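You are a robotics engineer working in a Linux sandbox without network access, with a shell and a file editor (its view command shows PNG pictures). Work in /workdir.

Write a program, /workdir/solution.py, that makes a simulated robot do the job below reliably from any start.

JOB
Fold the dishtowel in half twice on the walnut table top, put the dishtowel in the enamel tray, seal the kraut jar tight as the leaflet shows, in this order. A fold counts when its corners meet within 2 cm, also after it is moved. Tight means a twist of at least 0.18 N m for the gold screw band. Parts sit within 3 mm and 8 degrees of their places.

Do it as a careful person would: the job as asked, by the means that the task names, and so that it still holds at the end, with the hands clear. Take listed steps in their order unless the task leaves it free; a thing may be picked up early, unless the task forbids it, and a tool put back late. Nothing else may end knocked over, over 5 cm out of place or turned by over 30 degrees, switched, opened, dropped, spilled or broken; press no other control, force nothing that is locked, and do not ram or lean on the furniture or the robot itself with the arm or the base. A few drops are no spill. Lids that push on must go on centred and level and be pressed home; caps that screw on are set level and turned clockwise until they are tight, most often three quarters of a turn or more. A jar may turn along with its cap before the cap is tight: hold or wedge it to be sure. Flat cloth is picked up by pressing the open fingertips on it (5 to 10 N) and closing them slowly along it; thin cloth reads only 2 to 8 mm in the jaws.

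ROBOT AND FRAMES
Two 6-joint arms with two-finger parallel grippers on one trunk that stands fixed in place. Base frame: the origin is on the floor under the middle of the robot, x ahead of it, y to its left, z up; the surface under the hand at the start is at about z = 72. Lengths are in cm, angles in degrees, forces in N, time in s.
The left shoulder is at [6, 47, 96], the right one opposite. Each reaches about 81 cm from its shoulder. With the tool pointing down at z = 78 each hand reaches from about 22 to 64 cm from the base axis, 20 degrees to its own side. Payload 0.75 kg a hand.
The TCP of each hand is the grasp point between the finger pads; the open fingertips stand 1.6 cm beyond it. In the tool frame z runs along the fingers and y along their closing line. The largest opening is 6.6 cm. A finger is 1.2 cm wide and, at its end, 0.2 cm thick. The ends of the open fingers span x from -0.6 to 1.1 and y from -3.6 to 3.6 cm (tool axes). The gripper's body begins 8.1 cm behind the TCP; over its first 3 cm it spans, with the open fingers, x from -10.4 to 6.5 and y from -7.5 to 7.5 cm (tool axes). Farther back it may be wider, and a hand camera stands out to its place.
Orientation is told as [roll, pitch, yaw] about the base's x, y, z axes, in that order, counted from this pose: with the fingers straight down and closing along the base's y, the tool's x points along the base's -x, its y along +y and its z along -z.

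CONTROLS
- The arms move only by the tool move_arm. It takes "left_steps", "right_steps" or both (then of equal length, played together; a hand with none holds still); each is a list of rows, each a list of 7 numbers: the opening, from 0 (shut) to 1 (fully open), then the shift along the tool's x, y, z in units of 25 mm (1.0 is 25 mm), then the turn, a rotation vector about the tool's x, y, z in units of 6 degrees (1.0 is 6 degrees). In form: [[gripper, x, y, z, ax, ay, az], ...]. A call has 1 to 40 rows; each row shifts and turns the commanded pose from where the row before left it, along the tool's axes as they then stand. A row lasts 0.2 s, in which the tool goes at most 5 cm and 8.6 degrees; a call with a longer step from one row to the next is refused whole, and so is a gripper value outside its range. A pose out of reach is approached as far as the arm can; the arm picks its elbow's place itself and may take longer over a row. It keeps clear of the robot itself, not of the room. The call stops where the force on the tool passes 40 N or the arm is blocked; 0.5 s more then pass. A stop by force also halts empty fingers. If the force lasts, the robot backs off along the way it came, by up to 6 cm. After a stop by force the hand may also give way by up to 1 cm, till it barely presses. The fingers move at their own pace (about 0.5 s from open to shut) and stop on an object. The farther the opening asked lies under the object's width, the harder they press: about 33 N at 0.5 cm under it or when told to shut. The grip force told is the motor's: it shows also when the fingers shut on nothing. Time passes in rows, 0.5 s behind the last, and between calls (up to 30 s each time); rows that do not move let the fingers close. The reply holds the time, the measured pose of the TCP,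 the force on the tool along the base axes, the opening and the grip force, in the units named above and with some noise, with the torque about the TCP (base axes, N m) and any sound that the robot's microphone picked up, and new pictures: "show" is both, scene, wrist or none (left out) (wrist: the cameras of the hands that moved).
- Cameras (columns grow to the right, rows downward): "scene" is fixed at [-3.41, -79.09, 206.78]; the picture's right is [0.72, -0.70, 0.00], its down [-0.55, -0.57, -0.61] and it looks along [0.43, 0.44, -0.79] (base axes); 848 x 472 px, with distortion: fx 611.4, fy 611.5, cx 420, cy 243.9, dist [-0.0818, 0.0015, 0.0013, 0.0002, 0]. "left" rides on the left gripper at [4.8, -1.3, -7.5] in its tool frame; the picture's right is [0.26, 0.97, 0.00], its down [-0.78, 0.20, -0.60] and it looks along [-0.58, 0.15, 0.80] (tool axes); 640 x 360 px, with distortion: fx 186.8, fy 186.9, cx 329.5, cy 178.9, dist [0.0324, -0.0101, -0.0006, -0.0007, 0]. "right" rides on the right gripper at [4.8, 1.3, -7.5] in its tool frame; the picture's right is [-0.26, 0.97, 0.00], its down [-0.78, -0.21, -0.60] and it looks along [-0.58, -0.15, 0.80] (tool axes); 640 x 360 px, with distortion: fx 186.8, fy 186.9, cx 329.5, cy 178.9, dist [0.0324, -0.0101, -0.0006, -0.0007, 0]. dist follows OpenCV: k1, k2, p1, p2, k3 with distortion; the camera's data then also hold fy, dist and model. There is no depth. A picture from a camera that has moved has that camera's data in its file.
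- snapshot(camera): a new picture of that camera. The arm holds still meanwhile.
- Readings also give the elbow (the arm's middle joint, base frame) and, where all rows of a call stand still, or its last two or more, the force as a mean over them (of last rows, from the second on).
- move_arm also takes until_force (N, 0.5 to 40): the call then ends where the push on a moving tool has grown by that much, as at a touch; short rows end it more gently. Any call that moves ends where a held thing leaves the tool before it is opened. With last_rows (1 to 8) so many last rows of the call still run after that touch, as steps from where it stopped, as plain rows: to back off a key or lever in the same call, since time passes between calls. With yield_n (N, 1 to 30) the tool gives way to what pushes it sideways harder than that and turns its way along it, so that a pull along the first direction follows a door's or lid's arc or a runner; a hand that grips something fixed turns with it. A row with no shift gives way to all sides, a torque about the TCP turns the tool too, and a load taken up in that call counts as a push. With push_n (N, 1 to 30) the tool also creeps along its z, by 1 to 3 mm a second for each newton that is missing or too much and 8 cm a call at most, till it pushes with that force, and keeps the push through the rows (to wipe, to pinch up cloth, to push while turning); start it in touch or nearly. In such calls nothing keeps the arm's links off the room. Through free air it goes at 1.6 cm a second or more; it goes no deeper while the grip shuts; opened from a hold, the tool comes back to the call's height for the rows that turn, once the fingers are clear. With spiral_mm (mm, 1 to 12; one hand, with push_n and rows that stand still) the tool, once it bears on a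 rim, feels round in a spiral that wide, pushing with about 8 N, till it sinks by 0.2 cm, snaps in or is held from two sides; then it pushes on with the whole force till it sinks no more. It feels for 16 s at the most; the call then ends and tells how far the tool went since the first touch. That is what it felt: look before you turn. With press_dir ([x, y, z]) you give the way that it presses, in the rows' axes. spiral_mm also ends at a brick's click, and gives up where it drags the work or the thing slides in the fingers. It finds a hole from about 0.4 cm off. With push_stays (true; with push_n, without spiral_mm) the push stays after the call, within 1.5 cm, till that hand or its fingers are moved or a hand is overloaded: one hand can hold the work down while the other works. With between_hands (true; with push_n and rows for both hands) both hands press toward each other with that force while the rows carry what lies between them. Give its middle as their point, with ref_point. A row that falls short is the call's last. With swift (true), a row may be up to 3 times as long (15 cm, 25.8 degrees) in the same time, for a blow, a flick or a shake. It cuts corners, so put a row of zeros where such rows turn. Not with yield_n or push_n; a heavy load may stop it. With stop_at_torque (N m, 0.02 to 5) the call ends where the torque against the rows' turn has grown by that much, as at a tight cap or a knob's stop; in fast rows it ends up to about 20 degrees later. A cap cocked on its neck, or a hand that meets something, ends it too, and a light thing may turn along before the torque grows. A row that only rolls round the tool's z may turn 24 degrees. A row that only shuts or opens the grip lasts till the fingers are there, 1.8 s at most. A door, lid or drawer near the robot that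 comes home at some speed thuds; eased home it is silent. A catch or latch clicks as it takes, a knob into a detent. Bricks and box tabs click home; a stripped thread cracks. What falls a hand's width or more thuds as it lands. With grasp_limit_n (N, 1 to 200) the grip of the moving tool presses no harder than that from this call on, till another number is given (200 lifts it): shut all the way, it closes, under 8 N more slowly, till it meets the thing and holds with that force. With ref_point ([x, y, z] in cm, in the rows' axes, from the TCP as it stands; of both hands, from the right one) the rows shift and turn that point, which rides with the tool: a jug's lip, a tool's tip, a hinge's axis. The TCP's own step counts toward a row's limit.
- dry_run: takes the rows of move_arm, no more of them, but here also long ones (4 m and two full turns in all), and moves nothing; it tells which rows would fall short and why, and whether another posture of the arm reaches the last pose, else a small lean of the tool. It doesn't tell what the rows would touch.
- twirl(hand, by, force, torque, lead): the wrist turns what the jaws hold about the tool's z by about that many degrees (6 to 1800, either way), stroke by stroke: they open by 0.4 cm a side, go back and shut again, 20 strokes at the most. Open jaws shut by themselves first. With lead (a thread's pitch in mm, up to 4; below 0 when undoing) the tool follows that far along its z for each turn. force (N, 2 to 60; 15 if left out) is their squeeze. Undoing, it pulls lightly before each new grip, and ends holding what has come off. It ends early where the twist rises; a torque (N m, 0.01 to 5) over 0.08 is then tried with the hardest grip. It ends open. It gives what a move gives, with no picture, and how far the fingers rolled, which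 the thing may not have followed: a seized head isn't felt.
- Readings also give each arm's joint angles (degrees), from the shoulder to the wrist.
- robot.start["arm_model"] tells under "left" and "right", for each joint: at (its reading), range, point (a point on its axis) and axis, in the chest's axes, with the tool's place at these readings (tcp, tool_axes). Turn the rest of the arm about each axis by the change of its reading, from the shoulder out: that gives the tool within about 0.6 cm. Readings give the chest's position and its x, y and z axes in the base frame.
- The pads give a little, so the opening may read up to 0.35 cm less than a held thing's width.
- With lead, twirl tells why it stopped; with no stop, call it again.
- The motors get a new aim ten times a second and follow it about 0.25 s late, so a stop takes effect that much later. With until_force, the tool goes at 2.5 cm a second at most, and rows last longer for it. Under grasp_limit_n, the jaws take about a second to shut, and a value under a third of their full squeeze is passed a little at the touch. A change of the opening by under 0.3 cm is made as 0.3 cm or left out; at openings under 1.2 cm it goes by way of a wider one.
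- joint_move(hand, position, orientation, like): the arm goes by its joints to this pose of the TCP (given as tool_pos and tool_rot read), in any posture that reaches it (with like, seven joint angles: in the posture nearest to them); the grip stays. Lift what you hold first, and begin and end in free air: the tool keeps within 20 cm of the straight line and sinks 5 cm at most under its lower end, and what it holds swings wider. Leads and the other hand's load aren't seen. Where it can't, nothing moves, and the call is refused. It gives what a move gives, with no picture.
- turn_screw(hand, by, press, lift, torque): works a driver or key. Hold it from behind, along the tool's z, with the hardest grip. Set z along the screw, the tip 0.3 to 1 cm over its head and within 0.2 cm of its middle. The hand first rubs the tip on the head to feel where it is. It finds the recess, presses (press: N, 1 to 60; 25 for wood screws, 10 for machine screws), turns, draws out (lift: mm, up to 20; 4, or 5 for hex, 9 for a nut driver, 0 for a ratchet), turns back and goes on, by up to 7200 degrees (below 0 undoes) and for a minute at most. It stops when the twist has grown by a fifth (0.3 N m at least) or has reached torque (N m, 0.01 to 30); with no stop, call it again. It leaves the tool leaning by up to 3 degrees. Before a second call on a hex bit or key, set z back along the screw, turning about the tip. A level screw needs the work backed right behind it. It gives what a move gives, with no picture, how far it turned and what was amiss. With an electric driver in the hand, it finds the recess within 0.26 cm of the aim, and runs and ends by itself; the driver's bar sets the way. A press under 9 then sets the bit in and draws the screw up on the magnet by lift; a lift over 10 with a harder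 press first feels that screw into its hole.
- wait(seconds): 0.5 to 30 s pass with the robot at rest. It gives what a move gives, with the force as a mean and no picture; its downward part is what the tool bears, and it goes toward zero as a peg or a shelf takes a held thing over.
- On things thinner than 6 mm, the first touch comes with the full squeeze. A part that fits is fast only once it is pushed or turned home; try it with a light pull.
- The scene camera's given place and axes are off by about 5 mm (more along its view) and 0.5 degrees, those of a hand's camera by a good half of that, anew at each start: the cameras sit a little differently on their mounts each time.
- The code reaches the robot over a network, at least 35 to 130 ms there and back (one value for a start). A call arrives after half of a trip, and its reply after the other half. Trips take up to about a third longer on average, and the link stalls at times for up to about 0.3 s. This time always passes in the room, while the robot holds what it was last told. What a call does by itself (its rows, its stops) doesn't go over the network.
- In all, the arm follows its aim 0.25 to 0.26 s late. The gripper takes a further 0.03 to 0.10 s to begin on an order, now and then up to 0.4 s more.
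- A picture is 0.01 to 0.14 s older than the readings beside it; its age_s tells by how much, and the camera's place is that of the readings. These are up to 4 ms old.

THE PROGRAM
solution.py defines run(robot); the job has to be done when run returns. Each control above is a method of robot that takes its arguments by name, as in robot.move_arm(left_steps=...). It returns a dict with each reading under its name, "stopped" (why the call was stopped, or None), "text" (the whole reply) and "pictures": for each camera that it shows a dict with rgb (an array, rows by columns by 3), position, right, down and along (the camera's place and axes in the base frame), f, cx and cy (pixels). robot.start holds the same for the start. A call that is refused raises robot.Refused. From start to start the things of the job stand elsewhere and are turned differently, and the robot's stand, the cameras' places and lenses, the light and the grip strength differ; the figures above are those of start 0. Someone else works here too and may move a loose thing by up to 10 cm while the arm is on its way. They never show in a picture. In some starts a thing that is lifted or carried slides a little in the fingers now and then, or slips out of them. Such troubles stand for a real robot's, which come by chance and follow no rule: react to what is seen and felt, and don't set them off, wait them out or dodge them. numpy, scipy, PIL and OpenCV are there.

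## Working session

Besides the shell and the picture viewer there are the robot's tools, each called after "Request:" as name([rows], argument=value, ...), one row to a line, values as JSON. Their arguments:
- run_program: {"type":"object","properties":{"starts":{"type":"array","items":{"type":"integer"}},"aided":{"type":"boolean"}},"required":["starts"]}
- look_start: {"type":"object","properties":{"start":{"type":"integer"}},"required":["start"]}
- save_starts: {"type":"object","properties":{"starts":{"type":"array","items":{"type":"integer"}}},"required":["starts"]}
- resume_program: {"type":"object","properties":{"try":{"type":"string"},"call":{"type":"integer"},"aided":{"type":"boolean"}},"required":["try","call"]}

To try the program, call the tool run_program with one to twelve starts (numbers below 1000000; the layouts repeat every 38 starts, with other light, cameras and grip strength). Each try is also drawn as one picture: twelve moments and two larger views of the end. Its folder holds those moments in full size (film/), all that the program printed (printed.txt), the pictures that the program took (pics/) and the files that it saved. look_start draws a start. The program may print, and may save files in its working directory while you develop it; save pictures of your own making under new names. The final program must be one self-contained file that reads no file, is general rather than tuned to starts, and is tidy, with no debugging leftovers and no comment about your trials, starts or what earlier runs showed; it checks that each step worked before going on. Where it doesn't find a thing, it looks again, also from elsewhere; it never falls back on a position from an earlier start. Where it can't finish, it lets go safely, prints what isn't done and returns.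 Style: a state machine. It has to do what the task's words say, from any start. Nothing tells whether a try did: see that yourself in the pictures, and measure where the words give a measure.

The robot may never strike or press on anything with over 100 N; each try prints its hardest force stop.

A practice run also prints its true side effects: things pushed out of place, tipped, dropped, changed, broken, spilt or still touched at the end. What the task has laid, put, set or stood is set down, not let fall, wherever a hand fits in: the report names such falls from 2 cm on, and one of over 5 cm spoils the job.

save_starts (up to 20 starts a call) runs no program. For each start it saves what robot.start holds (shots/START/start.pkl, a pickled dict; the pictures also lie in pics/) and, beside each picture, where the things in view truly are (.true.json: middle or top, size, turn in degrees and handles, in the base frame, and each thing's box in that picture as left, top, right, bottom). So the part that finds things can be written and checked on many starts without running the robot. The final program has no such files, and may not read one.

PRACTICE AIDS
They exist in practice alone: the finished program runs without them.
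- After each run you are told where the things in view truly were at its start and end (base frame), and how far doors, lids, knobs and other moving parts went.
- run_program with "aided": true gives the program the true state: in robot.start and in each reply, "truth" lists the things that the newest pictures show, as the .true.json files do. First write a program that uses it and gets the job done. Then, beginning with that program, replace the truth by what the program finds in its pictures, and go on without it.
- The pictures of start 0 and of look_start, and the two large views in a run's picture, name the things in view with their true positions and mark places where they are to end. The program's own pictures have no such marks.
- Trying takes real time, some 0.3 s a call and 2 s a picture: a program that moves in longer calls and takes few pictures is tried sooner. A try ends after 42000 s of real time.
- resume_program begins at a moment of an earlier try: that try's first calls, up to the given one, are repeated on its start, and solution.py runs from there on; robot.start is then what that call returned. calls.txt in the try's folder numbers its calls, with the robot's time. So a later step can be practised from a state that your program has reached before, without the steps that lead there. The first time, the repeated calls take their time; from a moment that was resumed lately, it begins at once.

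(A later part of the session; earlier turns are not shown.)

```bash
cd /workdir; cat src/g_seal.py dev/z1.py
```

```text
# ---------------------------------------------------------------- sealing the jar

SEATS = {       # what a part goes on, the height over that one's foot where it enters, how far it is led in, where it ends
    "weight": ("jar", 11.5, 2.3, 9.2), "gasket": ("jar", 11.5, 0, 11.2), "lid": ("jar", 11.5, 0, 11.15),
    "band": ("lid", 0.9, 1.0, -0.75), "bung": ("lid", 2.0, 1.0, 1.0), "chamber": ("bung", 1.9, 1.5, 0.35),
    "bell": ("chamber", 5.1, 2.1, 2.3), "cap": ("chamber", 5.1, 0.6, 4.3),
}
TIGHT = 0.24        # N m, with a margin over what the leaflet asks for


class Sealer:
    """Fits the parts to the jar with the left hand, while the right hand's camera watches from the side."""

    def __init__(self, handler):
        self.handler, self.rig, self.scene, self.arm = handler, handler.rig, handler.scene, handler.arm
        self.stack = ["jar"]                # the jar and what is fitted to it
        self.side_shift = np.zeros(3)       # by how much the two arms disagree at the jar
        self.turned, self.idle_twist = 0, None

    @property
    def part(self):
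        return PARTS[len(self.stack) - 1]

    def landmarks(self):
        return [self.scene.bodies[name] for name in self.stack if name not in ("weight", "bell")]

    def occluders(self):
        return self.scene.others() + ([self.handler.held()] if self.handler.load else [])

    def shift_stack(self, shift):
        for name in {*self.stack, *PARTS[len(self.stack) - 1:][:1]} & set(self.scene.bodies):
            if name in self.stack or self.scene.bodies[name].foot[2] > TABLE + 8:
                self.scene.bodies[name] = self.scene.bodies[name].moved(shift)

    def target(self, height):
        return Body(self.part, self.scene.bodies[SEATS[self.part][0]].at(height))

    def height(self):
        return self.handler.held().foot[2] - self.target(0).foot[2]

    def holding(self, height):
        return bringing(self.handler.load, self.target(height), self.arm.goal[1])

    def upright(self, point, spin):
        """The pose of a vertical tool with its fingertips at a point."""
        return point + UP * FINGER, tool_axes(bearing(point - self.arm.shoulder) + spin)

    def take_post(self, distance):
        right, spot = self.rig.right, self.scene.bodies["jar"].at(13)
        pose = self.handler.viewpoint(right, spot, distance, 76, bearing(spot - right.shoulder) + 25)
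        if norm(pose[0] - right.goal[0]) > 2:
            self.handler.travel(right, pose, JAWS)

    def look_down(self):
        """Two views from opposite sides, in which the camera's own errors cancel."""
        jar, load = self.scene.bodies["jar"], self.handler.load
        top = max(body.at(body.height)[2] for body in self.scene.others() if norm((body.foot - jar.foot)[:2]) < 3)
        pose = self.upright(at_height(jar.foot, top + 3.4 + (load.foot[2] - FINGER if load else 0)), 60)
        views = [self.handler.travel(self.arm, pose, None if load else JAWS, look=True)]
        self.rig.roll(self.arm, 180)
        views.append(self.rig.look(self.arm))
        self.rig.roll(self.arm, -180)
        for view in views * bool(load):
            view.mask(load.carried(view.tool).hull())
        return views

    def locate(self):
        """Find out exactly where the jar and what is on it stand. Returns the views."""
        for _ in range(3):
            before, views = self.scene.bodies["jar"], self.look_down()
            for span in (3.2, 0.6, 0.15):
                shift, merit = best_shift(self.landmarks(), views, self.scene.others(), span)
                self.shift_stack(shift)
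            jar = self.scene.bodies["jar"]
            log('locate', jar.foot - before.foot, round(merit, 2), describe(jar)) #DEV
            if merit < 0.3:
                try:
                    before = self.handler.inspect("jar")
                finally:
                    found, self.scene.bodies["jar"] = self.scene.bodies.get("jar", jar), jar
                    self.shift_stack(at_height(found.foot - jar.foot, 0))
            elif norm(jar.foot - before.foot) < 1.0:
                for body in self.landmarks()[-2:]:
                    lean = 3 if body.name == "chamber" else 0.1
                    self.scene.bodies[body.name] = body.fitted(views, self.scene.others(), (0.2, 0.2, 0.03, lean, lean, 0.1), (2, 2, 1.5))
                return views
        raise Trouble("the jar does not keep its place")

    def side_view(self):
        """The right hand's view, made to agree with the left hand on where the jar is."""
        self.take_post(25)
        side = self.rig.look(self.rig.right)
        side.eye = side.eye + self.side_shift
        side.mask_finger(self.arm.pose, self.arm.width, np.sign((side.eye - self.arm.pose[0]) @ self.arm.pose[1][:, 1]))
        for span in (0.6, 0.12):
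            shift, merit = best_shift(self.landmarks(), [side], self.occluders(), span, side.axes)
            side.eye, self.side_shift = side.eye - shift, self.side_shift - shift
        log('side', self.side_shift, round(merit, 2)) #DEV
        return side

    def fetch(self):
        handler, name = self.handler, self.part
        self.take_post(36)
        for _ in range(3):
            body = self.scene.bodies.get(name)
            on_jar = body and body.foot[2] > TABLE + 8
            body = body if on_jar else handler.inspect(name)
            log('inspected', describe(body)) #DEV
            limit = {"weight": 0, "band": 0, "gasket": 40, "chamber": 60}.get(name, 60 if body.lean > 30 else 20)
            heading = bearing(self.target(0).foot - self.arm.shoulder) + (155 if name == "band" else 40)
            for load, pose in handler.grasps(body, limit, self.stack if on_jar else ("peg",) * (name == "gasket")):
                if over := handler.best_pose(load, self.target(SEATS[name][1]), heading, self.stack):
                    handler.pick(load, pose)
                    handler.lift()
                    return handler.travel(self.arm, bringing(handler.load, self.target(SEATS[name][1] + 1.6), over[1]))
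            handler.relay(body, (0, 90) if body.lean < 120 else (90, 100), self.scene.bodies["jar"].foot)
        raise Trouble(f"the {name} cannot be taken as it lies")

    def line_up(self, afresh):
        """Hold the part just over its place, having made sure that the jar is still there."""
        rig, arm, handler, entry = self.rig, self.arm, self.handler, SEATS[self.part][1]
        axes = arm.goal[1]
        for _ in range(2):
            if afresh:
                self.locate()
                handler.travel(arm, bringing(handler.load, self.target(entry + 1.6), axes))
            self.take_post(25)
            above = rig.move_and_look({arm: [self.holding(entry + 0.8)]}, speed=4)[0]
            shift, merit = best_shift(self.landmarks(), [above], self.occluders(), 1.2)
            before, side = self.side_shift, self.side_view()
            log('still there', shift, round(merit, 2), self.side_shift - before) #DEV
            keep(self, [above, side], self.scene.bodies[SEATS[self.part][0]]) #DEV
            if afresh or (norm(shift) < 0.45 and merit > 0.15 and norm(self.side_shift - before) < 0.3):
                break
            afresh = True
        handler.measure_load([above, side])
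        rig.move({arm: [self.holding(entry + 0.25)]}, speed=3, still=1)
        rig.settle([arm], 0.05, 4)

    def insert(self):
        """Lower the part onto its place and stir it about until it sinks in."""
        rig, arm, handler = self.rig, self.arm, self.handler
        _, entry, depth, _ = SEATS[self.part]
        st = lambda tag: log(tag, handler.held().foot - self.target(entry).foot, arm.force, true_offset(self.part)) #DEV
        st('over') #DEV
        pose = self.holding(entry - min(depth, 0.25))
        rig.move({arm: [pose, (*pose, None, -UP * 1.5 * bool(depth))]}, speed=2, free=False, still=2)
        st('down') #DEV
        if not depth:
            return
        for k, radius in enumerate(np.linspace(0.25, 0.7, 7)):
            if self.height() < entry - 0.2:
                break
            foot = handler.held().foot
            rig.play({arm: arm.stirring_rows(foot, 0.7 * at_height(self.target(0).foot - foot, 0), radius, 137 * k)})
            st(f'stir {radius:.2f}') #DEV
        if self.height() < entry - 0.2:
            pose = at_height(arm.pose[0], self.holding(entry - depth)[0][2]), arm.goal[1]
            rig.move({arm: [pose, (*pose, None, -UP * (1.5 if self.part in ("weight", "bell") else 4))]}, speed=2, free=False, still=2)
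            st('sunk') #DEV
        if self.height() > entry - max(0.3, depth - 0.45):
            raise Trouble(f"the {self.part} does not go in")

    def let_go(self):
        """Release the part, which is then taken to lie in its place."""
        off = at_height(self.handler.held().foot - self.target(0).foot, 0)
        self.rig.move({self.arm: [(self.arm.pose[0], self.arm.goal[1])]}, speed=2, free=False, still=1)
        self.handler.release(self.part, 0.6 if self.part == "weight" else 1.2)
        if self.part == "band":
            self.shift_stack(off)
        self.scene.bodies[self.part] = self.target(SEATS[self.part][3])
        log('let go', true_offset(self.part)) #DEV

    def twist(self, degrees, pace, push):
        """Turn the band while pressing the jar to the table. Returns the twist beyond that of running free."""
        rig, arm = self.rig, self.arm
        rig.move({arm: [(arm.pose[0] - 0.2 * UP, arm.goal[1], None, -UP * push)]}, speed=2, free=False, still=1, may_stop=True)
        before, height = arm.q[5], arm.pose[0][2]
        rig.roll(arm, degrees, pace, stop_at_torque=TIGHT + 0.1)
        self.turned += abs(arm.q[5] - before)
        if self.idle_twist is None:
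            self.idle_twist = np.clip(arm.torque[2], 0.05, 0.2)
        log('twist', degrees, push, round(arm.q[5]), round(arm.pose[0][2] - height, 2), round(self.height(), 2), arm.torque, arm.force, TAP.T['gold screw band']['yaw'], TAP.T['kraut jar']['yaw'], true_offset('band')) #DEV
        if self.height() < -1.55 or arm.width < 5:
            raise Trouble("the fingers have slid on the band")
        return TIGHT if rig.stopped and "torque" in rig.stopped else arm.torque[2] - self.idle_twist

    def screw(self):
        """One stroke of screwing the band on. Returns whether it is tight."""
        rig, arm, handler = self.rig, self.arm, self.handler
        if not handler.load:
            band = self.scene.bodies["band"]
            self.scene.bodies["band"] = band = band.moved(UP * max(0.6 - self.turned / 850, 0))
            rig.roll(arm, min(arm.q[5] - 155, -1))
            handler.pick(nominal_load("band", 0), self.upright(band.at(0.5), 155))
            self.shift_stack(at_height(handler.held().foot - self.target(0).foot, 0))
        tight = False
        while arm.q[5] > -140 and not tight:
            if self.twist(min(arm.q[5] + 160, 60 if self.turned > 300 else 110), 15, 6) > 0.09 or self.turned > 620:
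                for push in (12, 15, 18):
                    if tight := arm.q[5] > -150 and self.twist(15, 4, push) >= TIGHT:
                        break
        self.let_go()
        return tight and self.turned > 240

    def centre(self):
        """Squeeze the part together with the neck, which is just as wide, so that it drops into place."""
        rig, arm, jar = self.rig, self.arm, self.scene.bodies["jar"]
        rig.move({arm: [(*self.upright(jar.at(14.5), 60), JAWS)]}, still=1)
        for spin in (60, 0, -60):
            rig.move({arm: [self.upright(jar.at(10.4), spin)]}, speed=10, still=1)
            rig.grip([arm], 0, 0, grasp_limit_n=14)
            rig.grip([arm], JAWS)
        rig.move({arm: [raised(arm.goal, 4)]}, speed=10)
        log('centred', true_offset(self.part)) #DEV

    def press_home(self, body, most):
        """Push a part in with the fingertips on its top. Returns whether it was heard to snap."""
        rig, arm = self.rig, self.arm
        pose, heard = self.upright(body.at(body.height), 60), False
        rig.move({arm: [(*raised(pose, 3), 1.0 * (body.name != "chamber")), raised(pose, 1.2)]}, speed=8, still=1)
        rig.settle([arm], 0.08, 3)
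        for push in range(2, most + 1, 4):
            reply = rig.move({arm: [(*pose, None, -UP * push)]}, speed=3, free=False, still=2, may_stop=True)
            log('push', push, arm.pose[0] - pose[0], arm.force, true_offset(self.part)) #DEV
            if (heard := "heard" in reply) or rig.stopped or arm.force[2] > 34:
                break
        rig.move({arm: [(arm.pose[0], pose[1]), raised(pose, 3)]}, speed=6, free=False)
        return heard

    def examine(self):
        """The part as it is seen to lie on the jar, and how far that is from its place."""
        views = self.locate() + [self.side_view()]
        keep(self, views[1:], self.scene.bodies[SEATS[self.part][0]]) #DEV
        others, place = self.scene.others(), self.target(SEATS[self.part][3])
        body = place.aligned(views[:2], others, 1.0).aligned(views, others, 0.6, np.eye(3)[:, [2, 0, 1]])
        body = body.fitted(views, others, (0.2, 0.2, 0.2, 3, 3, 3))
        log('examined', body.middle - place.middle, describe(body), true_offset(self.part)) #DEV
        return body, body.middle - place.middle

    def finish(self):
        """Check that the part is in its place, and help it there if it is not."""
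        name, home = self.part, self.part != "cap"
        for _ in range(3):
            body, off = self.examine()
            if name != "weight" and body.merit < 0.25:
                del self.scene.bodies[name]
                raise Trouble(f"the {name} is not on the jar")
            placed = name == "weight" or (norm(off[:2]) < (0.4 if name == "bell" else 0.25) and abs(off[2]) < 0.35 and body.lean < 7)
            if placed and home:
                if name != "weight":
                    self.scene.bodies[name] = body if name == "chamber" else Body(name, at_height(body.foot, body.foot[2] - off[2]))
                return self.stack.append(name)
            self.scene.bodies[name] = body
            if name in ("gasket", "lid"):
                self.centre()
            elif name in ("bung", "chamber", "cap") and norm(off[:2]) < 0.5 and body.lean < 15:
                home = self.press_home(body, 26 if name == "cap" else 6) or home or self.arm.force[2] > 30
            else:
                break
        raise Trouble(f"the {name} does not sit right")
PUSH,TORQUE={0:(12,.3),3:(16,.3),6:(16,.5),4:(20,.4)}.get(START,(16,.35))
def dump_towel(rig,h,views):
    R=rig.right; c,A,k=find_rectangle(views,'towel',(30,40),72.2,((15,-40),(75,35))); h.scene.near_edge=c[0]-17
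    p=at_height(c+[-2,-14,0],TABLE+.2+FINGER); B=tool_axes(90,0); tray=h.scene.boxes['tray'].middle
    h.travel(R,(p+UP*3,B),6)
    for k in range(3):
        rig.move({R:[(p,B,6),(p,B,None,-UP*10)]},speed=5,free=False,still=1); rig.grip([R],4,2,0,0); rig.move({R:[(p+UP*3,B)]},speed=6,free=False,may_stop=True)
        if R.width>.1: break
    q=np.array([min(tray[0],50),tray[1]-6,84]); rig.move({R:[(p+[0,-8,8],B),(q,B),(q+[0,-8,-2],B)]},free=False,may_stop=True); rig.grip([R],JAWS); rig.move({R:[(np.array([36,-30,95.]),tool_axes(60,20))]})
def start_job(tap):
    rig=new_rig(tap); scene,views=cached_calibration(rig); h=Handler(rig,scene); L,R=rig.arms
    rig.move({R:[(np.array([34,-24,96.]),tool_axes(45,10))]})
    views=h.overview()
    for n in ['jar']+PARTS: log(describe(scene.bodies[n]) if scene.search(n,views) else 'MISSING '+n)
    scene.add_board(views); log('board',scene.boxes['board'].middle,tap.T.get(NAMES['board'],{}).get('centre'))
    return rig,scene,h,views
def experiment(tap):
    rig,scene,h,views=start_job(tap); L,R=rig.arms
    views=views+[h.look_at(R,np.array([45,-8,72.]),32,10,60)]
    dump_towel(rig,h,views)
    for k in range(4):
        try: h.move_jar(); break
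        except Trouble as e:
            log('TROUBLE',e); h.release('jar')
    s=Sealer(h); s.measure_stack(s.look_down())
    for n in PARTS:
        log('=====',n)
        for k in range(3):
            try: s.fit(n); break
            except Trouble as e:
                log('TROUBLE',e)
                if h.load:
                    if L.width>.3: raise
                    h.load=None; scene.search(n,h.overview())
        else: return
```

```bash
cd /workdir; cat src/f_hand.py src/e_scene.py
```

```text
# ---------------------------------------------------------------- handling the round things

GRIPS = {       # radius, the stretch of the body's height that the fingertips may take, and the force
    "jar": (2.55, 10.2, 11.2, 200), "weight": (0.475, 0.95, 2.0, 20), "gasket": (2.55, 0.13, 0.4, 14),
    "lid": (1.19, 1.1, 2.0, 20), "band": (2.88, 0.5, 1.5, 200), "bung": (1.1, 1.15, 1.6, 12),
    "chamber": (1.6, 2.0, 3.6, 16), "bell": (0.95, 2.2, 2.7, 10), "cap": (1.9, 0.4, 1.2, 14),
}
OVERVIEW = ((33, 18), (31, 36), (35, 53), (52, 53), (66, 47), (49, 35), (64, 28), (50, 16))


def grip_opening(name):
    return min(2 * GRIPS[name][0] + 1.4, JAWS)


def nominal_load(name, slant):
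    """A body in the frame of a tool that grips it at this angle to its axis."""
    _, low, high, _ = GRIPS[name]
    axis = UP @ tool_axes(0, slant)
    height = (low + high) / 2 + ((high - low) / 2 - 0.62 * abs(axis[0])) * axis[2]
    beyond = (UP - axis * axis[2]) * 0.55 / max(abs(axis[0]), 0.5)
    return Body(name, FINGER * UP - beyond - axis * height, axis)


def bringing(load, target, axes):
    """The tool pose, turned as little as can be from these axes, that has its load at a target."""
    axes = swing(axes @ load.axis, target.axis) @ axes
    return target.foot - axes @ load.foot, axes


class Handler:
    """Moves the hands among the things, and the round things with the left hand."""

    def __init__(self, rig, scene):
        self.rig, self.scene, self.arm = rig, scene, rig.left
        self.load = None        # the body in the left hand, in the tool's frame

    def load_of(self, arm):
        return self.load if arm is self.arm else None

    def plan_for(self, arm):
        self.scene.mind_hand(next(other for other in self.rig.arms if other is not arm).goal)

    def hopping(self, way, margins, openings, load):
        """The poses of a way, raised where they would have less room than the margins."""
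        lifts, steps = np.zeros(len(way)), np.arange(len(way))
        for k in steps:
            while lifts[k] < 20:
                lack = margins[k] - min(self.scene.room(raised(way[k], lifts[k]), width, load=load) for width in openings)
                if lack <= 0:
                    break
                lifts[k] += max(lack, 0.5)
        lifts = np.max(lifts - 2.0 * np.maximum(np.abs(steps - steps[:, None]) - 1, 0), 1)
        return [raised(step, lift) for step, lift in zip(way, lifts)]

    def travel(self, arm, pose, opening=None, look=False):
        """Take a hand to a pose, over whatever is in the way."""
        self.plan_for(arm)
        start, opening = arm.goal, arm.opening if opening is None else opening
        load = self.load_of(arm)
        count = int(max(norm(pose[0] - start[0]) / 2.7, arm.turn_to(pose) / 6.4)) + 1
        way, arm.goal = [start] + arm.path(pose, count), start
        margins = [min(1.5, *(norm(p[:2] - end[:2]) / 2 + norm(turn_of(axes.T @ r)) / 12 - 0.3 for end, axes in (start, pose)))
                   for p, r in way]
        way = self.hopping(way, margins, [arm.width] if load else [arm.width, opening], load)
        for position, axes in way[1:-1]:
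            position -= unit(at_height(position - arm.shoulder, 0)) * max(0, 3 - arm.stretch(position, axes))
        way = way[int(way[0][0][2] == start[0][2]):] + [pose] * int(way[-1][0][2] > pose[0][2] + 0.01)
        plans = {arm: [(*step, opening) for step in way]}
        return self.rig.move_and_look(plans, speed=20)[0] if look else self.rig.move(plans, speed=20, still=1)

    def viewpoint(self, arm, spot, distance, steep, heading):
        """A pose that sees a spot, as near as can be to this angle from the vertical and this heading."""
        self.plan_for(arm)
        sight = unit((1.8, 0, FINGER) - arm.mount[0])
        options = itertools.product(range(-180, 180, 15), range(-45, 46, 15), (0, 4, 8))
        for spin, lean, more in sorted(options, key=lambda o: abs(o[0]) / 4 + abs(o[1]) + 4 * o[2]):
            axes = tool_axes(heading + spin, steep + lean - angle(sight, UP))
            pose = spot - axes @ (arm.mount[0] + sight * (distance + more)), axes
            if arm.stretch(*pose) > 4 and self.scene.room(pose, JAWS, load=self.load_of(arm)) > 1.5 and arm.reaches(*pose):
                return pose
        raise Trouble("there is no way to look at " + str(spot.round()))

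    def look_at(self, arm, *sight):
        return self.travel(arm, self.viewpoint(arm, *sight), None if self.load_of(arm) else JAWS, look=True)

    def overview(self):
        return [self.look_at(self.arm, np.array([x, y, TABLE]), 27, 5, 100 if x > 45 else 60) for x, y in OVERVIEW]

    def inspect(self, name):
        """Look at a body from close by, and search for it if it is not where it was."""
        last = self.scene.bodies.get(name)
        for distance, span in ((16, 2), (25, 14)) * bool(last):
            heading = bearing(last.middle - self.arm.shoulder)
            views = [self.look_at(self.arm, last.middle, distance, 22, heading + spin) for spin in (60, -15)]
            if self.scene.search(name, views, (last.middle - span - 6, last.middle + span + 6), SURE):
                return self.scene.bodies[name]
        self.scene.bodies.pop(name, None)
        if self.scene.search(name, self.overview()):
            raise Trouble(f"the {name} is somewhere else")
        raise Trouble(f"the {name} is not to be found")

    def strain(self, load, pose):
        """By how much the arm is too straight: there its friction reads as a force that stops it."""
        return max(0, (11 if load.name == "jar" else 5.5) - self.arm.stretch(*pose))

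    def best_pose(self, load, target, heading, without=()):
        """A roomy and reachable tool pose that has a load at a target, near a heading; or None."""
        self.plan_for(self.arm)
        frame = turn(UP * bearing(target.axis)) @ turn(Y * target.lean)
        opening, options = grip_opening(load.name), []
        for spin in range(0, 360, 12):
            pose = bringing(load, target, frame @ tool_axes(spin) @ swing(load.axis, -UP))
            if angle(pose[1][:, 2], -UP) < 62 and abs(pose[1][2, 1]) < 0.3 and self.arm.stretch(*pose) > 2.5:
                room = min(self.scene.room(raised(pose, lift), opening, (load.name, *without)) for lift in (0, 4))
                cost = abs(wrap(bearing(np.cross(pose[1][:, 1], UP)) - heading)) / 90 - 3 * min(room, 0.6)
                cost += self.strain(load, pose) / 4
                options += [(cost, pose)] * bool(room > 0)
        return next((pose for _, pose in sorted(options, key=lambda option: option[0])
                     if self.arm.reaches(*pose) and self.arm.reaches(*raised(pose, 4))), None)

    def grasps(self, body, limit=180, without=("peg",)):
        """Ways to pick a body up, as pairs of the load that it makes and the tool's pose; the best first."""
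        found = []
        for slant in sorted({*range(-180, 181, 10), -15, -5, 5, 15}):
            if abs(slant) <= limit and abs(abs(slant) - body.lean) <= 50:
                load = nominal_load(body.name, slant)
                if pose := self.best_pose(load, body, bearing(body.middle - self.arm.shoulder) + 30, without):
                    found.append((abs(slant) + 7 * self.strain(load, pose), load, pose))
        return [grasp[1:] for grasp in sorted(found, key=lambda grasp: grasp[0])]

    def pick(self, load, pose):
        """Pick a body up and hold it just clear of where it was."""
        rig, arm, name = self.rig, self.arm, load.name
        body, (radius, _, _, force) = self.scene.bodies[name], GRIPS[name]
        hover = body.hull()[:, 2].max() + 1.2 - (pose[0] + FINGER * pose[1][:, 2])[2]
        view = self.travel(arm, raised(pose, hover), grip_opening(name), look=True)
        others, slack = self.scene.others(), (1, 1, 0.08) + ((1, 1, 5) if 12 < body.lean < 168 else (0.1, 0.1, 0.1))
        body = body.aligned([view], others, 0.8).fitted([view], others, slack)
        log('low look', describe(body)) #DEV
        if body.merit < SURE - 0.3 * (name == "jar"):
            raise Trouble(f"the {name} is no longer there")
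        pose = bringing(load, body, pose[1])
        rig.move({arm: [raised(pose, hover - 0.6)]}, speed=6, still=1)
        rig.settle([arm], 0.15, 2)
        rig.move({arm: [pose]}, speed=5, still=1)
        rig.settle([arm], 0.08, 3)
        load = body.seen_from(arm.pose)
        log('at grasp', round(arm.error(), 2), load.foot, arm.force) #DEV
        rig.grip([arm], 0, 0, grasp_limit_n=force)
        log('gripped', arm.width) #DEV
        if not radius < arm.width < 2 * radius + 0.3:
            self.release(name)
            raise Trouble(f"the {name} is not in the fingers")
        self.load = load.moved(-Y * load.middle[1])
        del self.scene.bodies[name]

    def held(self):
        return self.load.carried(self.arm.pose)

    def measure_load(self, views, base=()):
        """Fit the load to the views; it may have slid in the fingers."""
        name, frame, others = self.load.name, self.arm.pose[1], self.scene.others()
        fit = self.held().fitted(views, others, (0.1, 0.1, 0.1, 0.5, 1.5, 0.5), (3, 2, 2, 1.5, 1.5), frame)
        if fit.merit < 0.75:
            guesses = [self.held().moved(0, turn(frame[:, 1] * lean)).aligned(views, others, 1.0, frame[:, [0, 2, 1]])
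                       for lean in (0, -8, 8, -18, 18)]
            slid = max(guesses, key=lambda guess: guess.merit).fitted(views, others, (0.5, 0.1, 0.5, 1, 8, 1), frame=frame)
            fit = slid if slid.merit > fit.merit + 0.06 else fit
        self.load = fit.seen_from(self.arm.pose)
        log('load', self.load.foot, self.load.axis, 'merit', round(fit.merit, 2), 'w', self.arm.width, describe(fit)) #DEV
        if self.arm.width < GRIPS[name][0]:
            raise Trouble(f"the {name} has slipped out")

    def release(self, name, gap=1.2):
        """Open the fingers and draw the hand up."""
        opening = min(max(self.arm.width, 2 * GRIPS[name][0]) + gap, JAWS)
        if self.load:
            self.scene.bodies[name], self.load = self.held(), None
        self.rig.grip([self.arm], opening, opening)
        self.rig.move({self.arm: [raised(self.arm.pose, 1.0)]}, speed=4, free=False)
        self.rig.move({self.arm: [raised(self.arm.goal, 3.5)]}, speed=8, still=1)

    def free_spots(self, name, avoid):
        """Places on the table within easy reach and away from a point, the best first."""
        spots = grid((self.scene.near_edge + 4, 12), (58, 56), 2.0, TABLE + 0.5).reshape(-1, 3)
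        gaps = self.scene.gaps(spots, (name,))
        reach, last = norm((spots - self.arm.shoulder)[:, :2]), self.scene.bodies[name].middle
        cost = 0.05 * norm(spots - last) + np.maximum(7 - gaps, 0) + 0.3 * np.maximum(np.abs(reach - 42) - 7, 0)
        cost += 0.6 * np.maximum(16 - norm(spots - avoid), 0)
        return spots[np.argsort(cost)[:9:3]]

    def relay(self, body, leans, avoid):
        """Put a body down at a handier place, with the first of these leans that can be had."""
        grasps, spots = self.grasps(body), self.free_spots(body.name, avoid)
        for lean, (load, pose), spot, spin in itertools.product(leans, grasps, spots, (0, 180, 90, -90)):
            heading = bearing(spot - self.arm.shoulder)
            target = Body(body.name, spot, turn(np.cross(UP, toward(heading + spin)) * lean) @ UP).resting(TABLE)
            if (lean or not spin) and abs(angle(load.axis, -UP) - lean) < 50 and (down := self.best_pose(load, target, heading)):
                self.pick(load, pose)
                return self.put_down(target, down[1])
        raise Trouble(f"there is no way to move the {body.name}")

    def lift(self):
        self.measure_load(self.rig.move_and_look({self.arm: [raised(self.arm.goal, 1.8)]}, speed=5))

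    def put_down(self, target, axes):
        self.lift()
        self.measure_load([self.travel(self.arm, raised(bringing(self.load, target, axes), 1.5), look=True)])
        pose = bringing(self.load, target, axes)
        self.rig.move({self.arm: [raised(pose, 0.3)]}, speed=5, still=1)
        self.rig.settle([self.arm], 0.1, 2)
        self.rig.move({self.arm: [(*raised(pose, -0.1), None, -UP)]}, speed=3, free=False, still=1)
        self.release(target.name)

    def jar_route(self):
        """Points along a way among the things to a place where both hands can work at the jar."""
        jar = self.scene.bodies["jar"]
        points = grid((self.scene.near_edge + 6, -8), (78, 50), 1.0, TABLE + 1.2)
        index, points = np.arange(points[..., 0].size).reshape(points.shape[:2]), points.reshape(-1, 3)
        gaps = self.scene.gaps(points, ("jar",)) - jar.radius
        reach = norm((points - self.arm.shoulder)[:, :2])
        toll = np.interp(gaps, (0.3, 0.7, 2), (40, 6, 1)) + np.interp(reach, (58, 70, 74), (0, 2, 200))
        a, b = np.hstack([[index[:-1, 1:-1].ravel(), np.roll(index, (-i, -j), (0, 1))[:-1, 1:-1].ravel()]
                          for i, j in ((0, 1), (1, 0), (1, 1), (1, -1))])
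        graph = sparse.csr_matrix(((toll[a] + toll[b]) / 2 * norm(points[a] - points[b]), (a, b)), (len(points),) * 2)
        way, previous = sparse.csgraph.dijkstra(graph, False, norm(points - jar.foot).argmin(), True)
        cost = (0.03 * way + np.maximum(reach - 49, 0) ** 2 / 4 + np.maximum(8 - gaps, 0) ** 2 / 3 + 0.3 * np.maximum(points[:, 0] - 46, 0)
                + 0.5 * np.maximum(norm((points - self.rig.right.shoulder)[:, :2]) - 72, 0))
        route = [cost.argmin()]
        while previous[route[0]] >= 0:
            route.insert(0, previous[route[0]])
        return ndimage.uniform_filter1d(np.vstack([jar.foot, points[route]]), 3, 0, mode="nearest")

    def move_jar(self):
        rig, arm, jar = self.rig, self.arm, self.inspect("jar")
        route = self.jar_route()
        for name in PARTS:
            if name in self.scene.bodies and norm((self.scene.bodies[name].middle - route[-1])[:2]) < 11 and name != "gasket":
                self.relay(self.inspect(name), (0, 90), route[-1])
        route = self.jar_route()
        log('route', route[0], route[-1], len(route)) #DEV
        for load, pose in self.grasps(jar, 50):
            way = [bringing(load, Body("jar", at_height(point, jar.foot[2])), pose[1]) for point in route[::-2][::-1]]
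            if all(arm.reaches(*raised(step, 4)) and self.scene.room(step, JAWS, ("jar",)) > 0.5 for step in way):
                break
        else:
            raise Trouble("there is no way to move the jar")
        self.pick(load, pose)
        down = at_height(way[-1][0], arm.goal[0][2]), arm.goal[1]
        way = [(at_height(position, down[0][2] + 0.7), down[1]) for position, _ in [arm.goal] + way]
        way = [(*step, None, 6 * UP) for step in self.hopping(way, [0.4] * len(way), [arm.width], self.load)]
        log('jar lifts', max(w[0][2] for w in way) - down[0][2]) #DEV
        rig.move({arm: way[:1]}, speed=3, free=False, still=1)
        log('jar up', arm.pose[0] - arm.goal[0]) #DEV
        rig.move({arm: way[1:]}, speed=9, free=False, still=1)
        log('jar there', arm.pose[0] - arm.goal[0], arm.width, arm.force) #DEV
        rig.move({arm: [(*down, None, -UP)]}, speed=2, free=False, still=2)
        self.release("jar")


# ---------------------------------------------------------------- the scene

HAND_BOXES = (      # rail, camera stand, camera and wrist, by opposite corners in the tool's frame
    ((-3, -8, -11.5), (3, 8, -7.7)), ((-10.9, -2.6, -13), (-3, 2.6, -8)),
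    ((3, -3.2, -10.5), (6.7, 3.2, -6.4)), ((-3.5, -3.5, -23), (3.5, 3.5, -17)))
PARTS_AREA = (18, 0), (82, 66)
SURE = 0.45     # merit from which a body counts as seen


@functools.cache
def hand_points(opening):
    """Points on the hand in the tool's frame, and the gap that each has to keep."""
    body = []
    for low, high in HAND_BOXES:
        ticks = [np.linspace(a, b, int((b - a) / 2) + 2) for a, b in zip(low, high)]
        points = np.stack(np.meshgrid(*ticks), -1).reshape(-1, 3)
        body.append(points[np.any((points == low) | (points == high), 1)])
    finger = np.vstack([np.linspace(a, b, 4, endpoint=False) for a, b in zip(FINGER_SECTIONS, FINGER_SECTIONS[1:])])
    finger = np.concatenate([finger, (finger + np.roll(finger, 1, 1)) / 2]).reshape(-1, 3) + Y * opening / 2
    points = np.vstack([finger, finger * [1, -1, 1]] + body)
    return points, np.interp(points[:, 2], [-6, FINGER], [0.8, 0.15])


class Box:
    def __init__(self, middle, size, axes=np.eye(3)):
        self.middle, self.half, self.axes = np.array(middle, float), np.array(size) / 2, axes

    def size(self):
        return norm(self.half)

    def distance(self, points):
        return box_distance(np.abs((points - self.middle) @ self.axes) - self.half)


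def find_rectangle(views, material, size, z, area):
    """Middle, axes and contrast of the patch of a material that is most like a rectangle of this size."""
    points = grid(*area, 0.5, z)
    likeness = from_above(views, points, material)[0]
    span = np.ceil(np.hypot(*size) / 2) + 3
    offsets, found = grid((-span, -span), (span + 0.1, span + 0.1), 0.5, 0), []
    for heading in range(-90, 90, 2):
        beyond = (np.abs(offsets @ turn(UP * heading))[..., :2] - np.divide(size, 2)).max(-1)
        weights = np.clip(-2 * beyond, -1, 1) * np.exp(-np.abs(beyond) / 3) * (beyond < 3)
        weights /= np.where(weights > 0, weights.clip(0).sum(), (-weights).clip(0).sum())
        contrast = cv2.filter2D(likeness, -1, weights, borderType=cv2.BORDER_CONSTANT)
        found.append((points.reshape(-1, 3)[contrast.argmax()], turn(UP * heading), contrast.max()))
    return max(found, key=lambda rectangle: rectangle[2])


def find_leaflet(features):
    """Boxes round the leaning leaflet and its foot, from the features that lie in its plane."""
    points = features[np.all((features > (52, -50, TABLE + 2)) & (features < (98, 50, TABLE + 27)), 1)]
    if len(points) < 12:
        raise Trouble("the leaflet is not to be seen")
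    a, b, c = points[np.random.default_rng(0).integers(len(points), size=(3, 400))]
    normals = unit(np.cross(b - a, c - a))
    near = np.abs(normals @ points.T - np.sum(normals * a, 1)[:, None]) < 0.5
    points = points[near[np.argmax(near.sum(1) * (np.abs(normals[:, 0]) > 0.7))]]
    normal = np.linalg.svd(points - points.mean(0))[2][2]
    axes = turn(UP * bearing(normal * np.sign(normal[0])))
    sheet = axes @ turn(Y * 30)
    edges = np.percentile(points @ sheet[:, 1], (1, 99))
    middle = sheet @ [np.median(points @ sheet[:, 0]), edges.mean(), 0]
    middle += sheet[:, 2] * (TABLE + 13.5 - middle[2]) / sheet[2, 2]
    width = 44 + abs(edges[1] - edges[0] - 40)
    return {"leaflet": Box(middle, (1.5, width, 32), sheet),
            "leaflet foot": Box(at_height(middle + 2 * axes[:, 0], TABLE), (21, width, 2), axes)}


class Scene:
    """Where the things are."""

    def __init__(self):
        self.bodies = {}
        self.boxes = {"trunk": Box((0, 0, 41), (35, 200, 83))}

    def others(self):
        return list(self.bodies.values())

    def gaps(self, points, without=()):
        """How far each point is from the nearest thing."""
        middle, gaps = points.mean(0), np.full(len(points), 12.0)
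        span = norm(points - middle).max() + 4
        for name, thing in (self.bodies | self.boxes).items():
            if name not in without and norm(thing.middle - middle) < span + thing.size():
                gaps = np.minimum(gaps, thing.distance(points))
        return gaps

    def room(self, pose, opening, without=(), load=None):
        """The room that a hand and its load have to spare at a pose."""
        points, needs = hand_points(round(opening, 1))
        points = points @ pose[1].T + pose[0]
        if (over_table := np.min(points[:, 2] - TABLE - needs + needs.min())) < 0:
            return over_table
        room = np.min(self.gaps(points, without) - needs)
        return min(room, self.gaps(load.carried(pose).hull(), without).min()) if load else room

    def search(self, name, views, area=PARTS_AREA, least=SURE - 0.15):
        """Look for a body in an area of the table and note it if it is there. Returns whether it is."""
        others = [body for body in self.others() if body.name != name]
        fits = [identify(name, spot, views, others) for spot in likely_spots(name, views, *area, 3)]
        for fit in fits:
            fit.merit -= 0.3 * any(body.distance(fit.middle) < 0 and body.merit > fit.merit for body in others)
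        best = max(fits, key=lambda fit: fit.merit, default=None)
        if best and best.merit > least:
            self.bodies[name] = best
            return True
        return False

    def add_board(self, views):
        middle, axes, contrast = find_rectangle(views, "board", (19, 8), TABLE + 1, PARTS_AREA)
        if contrast < 0.15:
            raise Trouble("the parts board is not to be seen")
        gasket = self.bodies.get("gasket")
        along = axes[:, 0] * (np.sign((gasket.foot - middle) @ axes[:, 0]) if gasket else 1)
        for name, shift, size in (("board", 0, (19.4, 8.4, 2)), ("peg", 6, (4.2, 4.2, 5.2)),
                                  ("bung holder", -0.7, (2.2, 2.2, 4)), ("chamber holder", -6.3, (2.8, 2.8, 6))):
            self.boxes[name] = Box(at_height(middle + shift * along, TABLE), size, axes)

    def add_tray(self, views):
        middle, axes, contrast = find_rectangle(views, "lid", (27, 22), TABLE + 2.5, ((20, -72), (84, -8)))
        if contrast < 0.08:
            raise Trouble("the tray is not to be seen")
        self.boxes["tray"] = Box(at_height(middle, TABLE), (27, 22, 5), axes)

    def mind_hand(self, pose):
        """Count the hand that holds still among the things."""
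        for k, (low, high) in enumerate(HAND_BOXES + (((-2, -5.5, -8), (2, 5.5, FINGER)),)):
            self.boxes[f"hand {k}"] = Box(pose[0] + pose[1] @ np.add(low, high) / 2, np.subtract(high, low) + 1, pose[1])
```

```bash
cd /workdir; cat dev/x12.py; for s in 0 2 3 4 5 6 7 8; do echo == $s; grep -E "REL|strip|bottom" runs/028_start$s/log.txt | cut -c1-190 | head -7; done; ls runs/028_start2 runs/028_start2/pics | head -60
```

```text
V1=((0,.15,.6,.85,1),(0,25,25,8,0)); V2=((0,.15,.4,.75,1),(0,30,45,20,0)); V3=((0,.15,.45,.75,.9,1),(0,40,65,40,22,0)); V4=((0,.12,.3,.55,.8,1),(0,22,30,10,4,0)); V5=((0,.1,.3,.6,.8,1),(0,35,55,25,7,0))
PLAN={0:(V1,10,('low','mid','flap'),30,1.5,'C',6),7:(V2,10,('flap','low','out'),22,2.,'C',8),14:(V3,10,('mid','low','flap'),30,2.2,'C',5),3:(V4,10,('out','mid','low'),22,1.5,'drag',7),
      4:(V5,10,('low','flap','out'),30,1.5,'drag',9),6:(V1,22,('flap','out','mid'),22,2.,'drag',5.5),13:(V2,22,('out','low','mid'),30,2.2,'drag',7),2:(V3,22,('low','out','mid'),22,1.5,'hang',15),
      5:(V4,22,('flap','mid','low'),30,1.5,'hang',13),8:(V5,22,('mid','flap','low'),22,2.,'hang',10),11:(V2,10,('low','mid','out'),30,2.2,'hang',10),44:(V1,10,('mid','out','low'),30,2.,'hang',17)}
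def experiment(tap):
    rig=new_rig(tap); scene,_=cached_calibration(rig); h=Handler(rig,scene); L,R=rig.arms; rig.call('snapshot',camera='scene')
    prof,speed,extra,rho,depth,how,par=PLAN[START]; E=tap.T[NAMES['table']]['top'][0]-34.5; log(PLAN[START],E)
    t,ax,ay=tray_frame(h); xe=max(35,E+4.5); wall=max([q[1] for s in np.linspace(-1,1,9) if (q:=t+ay*11+ax*13.5*s)[0]<xe+22]+[-99]); yo=max(wall+21,min(-6,corners().mean(0)[1])); log('yo',yo)
    fold_a(rig,17.6,xe,yo,22); wiper(rig,prof,1.,speed,extra); top_view(rig,h,R,packet()+Y*12+X*8)
    rehang(rig,xe+1,yo+8,rho,depth); home(rig,[L]); top_view(rig,h,R,packet()+Y*12+X*8)
    transfer6(rig,h,how,par,rho,depth)
== 0
[11 t30] strip [ 1.9  1.7 39.8 40.1 41.2 38.7] [[33.6, 14.1, 74.0], [34.3, -25.2, 74.5], [47.8, -25.6, 72.2], [48.0, 14.5, 72.1]]
[12 t35] half REL c0(+0.5,-0.8) c3(-0.6,+0.8) c2(-23.8,+8.2) c1(-25.9,+6.1) max 27.3 z [0.1, 0.1, 0.1, 0.3] top 81.7 m [47.2, 15.0] open 0.4
[13 t39] wiped REL c0(+0.4,-0.8) c3(-0.4,+0.9) c2(-0.9,+2.2) c1(-3.9,+2.8) max 5.6 z [0.1, 0.1, 0.2, 0.3] top 75.4 m [44.6, 17.6] open 0.3
[13 t39] bottom moved [ 0.1 -0.4  0. ] [-2.5  2.1  0. ] tip err [ 0.29 -0.16 -0.28]
[14 t42] low REL c0(+0.4,-0.8) c3(-0.3,+0.9) c2(-0.4,+1.6) c1(-5.6,+5.9) max 9.0 z [0.1, 0.1, 0.2, 0.1] top 75.2 m [42.6, 19.2] open 0.3
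[15 t46] mid REL c0(+0.3,-0.9) c3(-0.3,+0.9) c2(-0.6,-1.4) c1(-4.5,+2.9) max 6.1 z [0.1, 0.1, 0.3, 0.4] top 75.0 m [41.2, 19.5] open 0.29
[16 t49] flap REL c0(+0.3,-0.9) c3(-0.3,+0.9) c2(-0.6,-1.3) c1(-4.2,+3.1) max 6.0 z [0.1, 0.1, 0.3, 0.3] top 75.1 m [40.8, 19.4] open 0.29
== 2
[12 t33] strip [ 2.7  2.9 40.1 39.9 42.4 37.5] [[33.6, 9.4, 73.5], [34.9, -29.6, 73.0], [46.0, -31.2, 72.1], [47.3, 11.2, 72.1]]
[13 t37] half REL c0(+1.3,-0.3) c3(-1.3,+0.3) c2(-21.1,-0.8) c1(-23.9,-4.2) max 25.8 z [0.1, 0.2, 5.5, 3.8] top 89.9 m [47.7, 9.8] open 0.29
[14 t41] wiped REL c0(+1.2,-0.3) c3(-1.2,+0.3) c2(-6.4,-3.4) c1(-1.5,+0.6) max 8.3 z [0.1, 0.2, 0.3, 0.2] top 75.2 m [46.9, 10.4] open 0.25
[14 t41] bottom moved [-0.1  -0.35  0.  ] [-0.9  0.2  0. ] tip err [ 0.25 -0.3  -0.44]
[15 t44] low REL c0(+1.2,-0.2) c3(-1.2,+0.2) c2(-6.1,-4.2) c1(-0.5,-0.0) max 8.3 z [0.1, 0.2, 0.3, 0.3] top 75.2 m [47.4, 9.8] open 0.26
[16 t47] out REL c0(+1.2,+0.0) c3(-1.1,+0.0) c2(-3.2,-6.9) c1(+3.0,-3.4) max 8.2 z [0.1, 0.2, 0.4, 0.1] top 75.3 m [49.7, 7.8] open 0.28
[17 t51] mid REL c0(+1.2,-0.2) c3(-1.1,+0.2) c2(-3.7,-6.6) c1(+1.8,-6.2) max 8.1 z [0.1, 0.2, 0.3, 1.5] top 75.7 m [47.4, 10.0] open 0.26
== 3
[13 t32] strip [ 1.7  1.6 40.1 40.  41.6 38.5] [[33.6, 19.0, 73.3], [34.1, -20.1, 75.5], [47.2, -21.3, 72.2], [47.7, 20.3, 72.1]]
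[14 t36] half REL c0(+0.8,-0.2) c3(-0.8,+0.2) c2(-26.8,+8.8) c1(-30.1,+5.4) max 31.4 z [0.1, 0.3, 0.1, 0.1] top 80.2 m [48.0, 19.5] open 0.42
[15 t40] wiped REL c0(+0.8,-0.3) c3(-0.8,+0.3) c2(+2.1,-1.1) c1(-1.5,+1.1) max 4.2 z [0.1, 0.3, 0.1, 0.4] top 76.6 m [46.6, 20.7] open 0.27
[15 t40] bottom moved [-0.1 -0.2  0. ] [-1.45  1.    0.  ] tip err [ 0.21 -0.07  0.2 ]
[16 t43] out REL c0(+0.8,-0.1) c3(-0.8,+0.1) c2(+4.6,-6.4) c1(+1.4,-3.9) max 8.5 z [0.1, 0.3, 0.1, 0.1] top 76.6 m [47.2, 20.4] open 0.27
[17 t47] mid REL c0(+0.8,-0.1) c3(-0.8,+0.1) c2(+4.7,-6.5) c1(+1.6,-4.0) max 8.6 z [0.1, 0.3, 0.2, 0.1] top 76.5 m [47.2, 20.4] open 0.27
[18 t50] low REL c0(+0.8,-0.1) c3(-0.8,+0.2) c2(+4.6,-6.5) c1(+1.4,-3.9) max 8.5 z [0.1, 0.3, 0.6, 0.2] top 76.5 m [47.0, 20.6] open 0.27
== 4
[12 t33] strip [ 2.9  2.3 39.9 38.8 41.5 37.1] [[33.5, 12.8, 73.5], [35.1, -26.5, 73.2], [46.1, -27.2, 73.5], [47.3, 14.3, 72.1]]
[13 t37] half REL c0(+1.4,-0.3) c3(-1.4,+0.3) c2(-21.9,+2.4) c1(-26.2,-0.4) max 27.6 z [0.1, 0.2, 0.1, 0.1] top 84.8 m [47.6, 12.9] open 0.31
[14 t41] wiped REL c0(+1.3,-0.4) c3(-1.3,+0.4) c2(+1.4,-0.3) c1(-1.8,+2.3) max 4.1 z [0.1, 0.2, 0.3, 0.1] top 75.2 m [46.0, 14.2] open 0.28
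[14 t41] bottom moved [-0.1  -0.35  0.  ] [-1.7  1.   0. ] tip err [ 0.28 -0.01 -0.06]
[15 t45] low REL c0(+1.3,-0.4) c3(-1.4,+0.4) c2(+1.6,-0.5) c1(-1.9,+2.4) max 4.4 z [0.1, 0.2, 0.2, 0.1] top 75.3 m [45.8, 14.6] open 0.28
[16 t47] flap REL c0(+1.3,-0.4) c3(-1.3,+0.4) c2(+2.0,-2.4) c1(-0.8,+0.9) max 4.3 z [0.1, 0.2, 0.1, 0.3] top 75.8 m [45.6, 14.6] open 0.27
[17 t50] out REL c0(+1.3,+0.0) c3(-1.3,+0.0) c2(+5.0,-5.5) c1(+2.1,-2.6) max 8.4 z [0.1, 0.2, 0.1, 0.1] top 75.2 m [49.6, 11.8] open 0.29
== 5
[12 t32] strip [ 1.3  1.3 40.  40.1 41.2 38.9] [[33.7, 14.1, 73.1], [35.2, -25.3, 74.7], [48.6, -25.6, 72.3], [47.7, 15.6, 72.1]]
[13 t36] half REL c0(+0.6,-0.3) c3(-0.6,+0.4) c2(-27.4,+9.0) c1(-29.6,+6.2) max 30.9 z [0.1, 0.2, 0.1, 0.2] top 78.4 m [48.0, 15.0] open 0.41
[14 t40] wiped REL c0(+0.4,-0.5) c3(-0.3,+0.4) c2(-0.9,+4.9) c1(-3.8,+6.8) max 8.3 z [0.1, 0.2, 0.1, 0.2] top 76.5 m [40.0, 20.2] open 0.31
[14 t40] bottom moved [-0.1  -0.25  0.  ] [-8.2  4.9  0. ] tip err [ 0.04 -0.22 -0.31]
[15 t43] flap REL c0(+0.4,-0.5) c3(-0.3,+0.5) c2(-0.8,+3.2) c1(-3.5,+6.3) max 7.8 z [0.1, 0.3, 0.1, 0.1] top 76.2 m [39.2, 20.2] open 0.3
[16 t47] mid REL c0(+0.3,-0.5) c3(-0.4,+0.5) c2(-1.5,+1.7) c1(-4.2,+4.4) max 6.7 z [0.1, 0.2, 0.4, 0.4] top 77.5 m [37.4, 21.0] open 0.28
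[17 t50] low REL c0(+0.2,-0.5) c3(-0.2,+0.5) c2(-1.2,+1.9) c1(-4.4,+5.0) max 7.2 z [0.1, 0.3, 0.4, 0.5] top 76.6 m [34.1, 22.0] open 0.29
== 6
[12 t32] strip [ 2.   2.2 39.5 40.1 41.3 38.4] [[33.8, 12.9, 74.0], [34.7, -26.3, 72.8], [47.5, -27.0, 72.1], [48.3, 13.1, 72.1]]
[13 t36] half REL c0(+0.6,-0.8) c3(-0.6,+0.8) c2(-19.8,+8.3) c1(-22.3,+5.6) max 23.8 z [0.1, 0.1, 0.1, 0.3] top 81.8 m [47.5, 13.7] open 0.39
[14 t40] wiped REL c0(+0.5,-0.8) c3(-0.5,+0.8) c2(+0.0,+1.7) c1(-3.4,+1.9) max 4.8 z [0.1, 0.1, 0.1, 0.5] top 76.0 m [44.0, 16.7] open 0.28
[14 t40] bottom moved [ 0.   -0.25  0.  ] [-3.5   2.75  0.  ] tip err [0.48 0.01 0.69]
[15 t43] flap REL c0(+0.4,-0.9) c3(-0.5,+0.9) c2(+0.2,-0.6) c1(-2.7,+0.4) max 3.4 z [0.1, 0.2, 0.4, 0.7] top 75.3 m [43.4, 16.8] open 0.27
[16 t46] out REL c0(+0.4,-0.5) c3(-0.5,+0.6) c2(+1.4,-3.1) c1(-1.2,-2.2) max 4.2 z [0.1, 0.2, 0.1, 0.6] top 75.5 m [45.0, 16.0] open 0.28
[17 t50] mid REL c0(+0.3,-0.5) c3(-0.4,+0.6) c2(+0.8,-4.2) c1(-2.2,-3.1) max 4.9 z [0.1, 0.2, 0.1, 0.6] top 75.4 m [43.0, 16.8] open 0.27
== 7
[12 t32] strip [ 1.7  1.4 40.1 40.  41.5 38.6] [[33.6, 16.9, 73.5], [34.1, -22.7, 74.1], [47.7, -23.0, 72.2], [47.3, 18.5, 72.1]]
[13 t37] half REL c0(+0.7,-0.4) c3(-0.7,+0.4) c2(-26.0,+4.5) c1(-28.9,-2.9) max 29.8 z [0.1, 0.2, 2.3, 2.5] top 84.7 m [47.6, 17.7] open 0.35
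[14 t41] wiped REL c0(+0.6,-0.4) c3(-0.7,+0.5) c2(-0.5,+0.9) c1(-3.2,+2.4) max 4.8 z [0.1, 0.3, 0.4, 0.5] top 76.6 m [45.6, 20.4] open 0.27
[14 t41] bottom moved [-0.1 -0.2  0. ] [-2.15  2.45  0.  ] tip err [ 0.28 -0.25 -0.34]
[15 t43] flap REL c0(+0.6,-0.5) c3(-0.6,+0.5) c2(-0.2,-1.1) c1(-2.9,+2.0) max 4.3 z [0.1, 0.2, 0.4, 0.2] top 76.7 m [44.3, 20.8] open 0.27
[16 t46] low REL c0(+0.6,-0.5) c3(-0.6,+0.5) c2(-0.3,-0.8) c1(-4.9,+5.6) max 8.2 z [0.1, 0.2, 0.4, 0.1] top 76.4 m [42.5, 22.0] open 0.3
[17 t49] out REL c0(+0.6,-0.5) c3(-0.6,+0.4) c2(+0.3,-1.8) c1(-2.4,+0.7) max 3.7 z [0.1, 0.2, 0.2, 0.5] top 76.5 m [44.7, 22.0] open 0.27
== 8
[12 t33] strip [ 1.8  1.1 40.2 39.7 41.3 38.6] [[32.8, 8.5, 73.5], [33.9, -31.2, 74.2], [47.5, -31.2, 72.3], [46.6, 10.1, 72.1]]
[13 t36] half REL c0(+0.8,-0.4) c3(-0.8,+0.4) c2(-25.8,+1.1) c1(-28.1,-0.9) max 28.9 z [0.1, 0.3, 0.1, 0.1] top 84.2 m [47.0, 9.1] open 0.33
[14 t40] wiped REL c0(+0.5,-0.6) c3(-0.5,+0.5) c2(-8.9,+4.2) c1(-6.1,+6.8) max 10.6 z [0.1, 0.2, 0.2, 0.5] top 76.1 m [40.7, 14.2] open 0.31
[14 t40] bottom moved [ 0.  -0.5  0. ] [-6.35  4.6  -0.  ] tip err [ 0.43 -0.11 -0.07]
[15 t45] mid REL c0(+0.5,-0.5) c3(-0.4,+0.6) c2(-8.5,+4.3) c1(-6.3,+6.2) max 10.2 z [0.1, 0.2, 0.4, 1.2] top 76.2 m [39.3, 14.6] open 0.31
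[16 t47] flap REL c0(+0.5,-0.5) c3(-0.4,+0.6) c2(-8.4,+4.3) c1(-6.0,+6.7) max 10.1 z [0.1, 0.2, 0.5, 0.5] top 76.2 m [38.8, 14.4] open 0.31
[17 t51] low REL c0(+0.5,-0.6) c3(-0.4,+0.6) c2(-9.9,+7.0) c1(-7.4,+9.3) max 12.9 z [0.1, 0.2, 0.1, 1.2] top 76.0 m [38.6, 15.0] open 0.32
runs/028_start2:
cal.pkl
calls.txt
film
film.png
kept.pkl
log.pkl
log.txt
pics
printed.txt
solution.py

runs/028_start2/pics:
000_left.json
000_left.png
000_right.json
000_right.png
000_scene.json
000_scene.png
001_scene.json
001_scene.png
011_left.json
011_left.png
011_right.json
011_right.png
011_scene.json
011_scene.png
012_scene.json
012_scene.png
017_scene.json
017_scene.png
025_right.json
025_right.png
```

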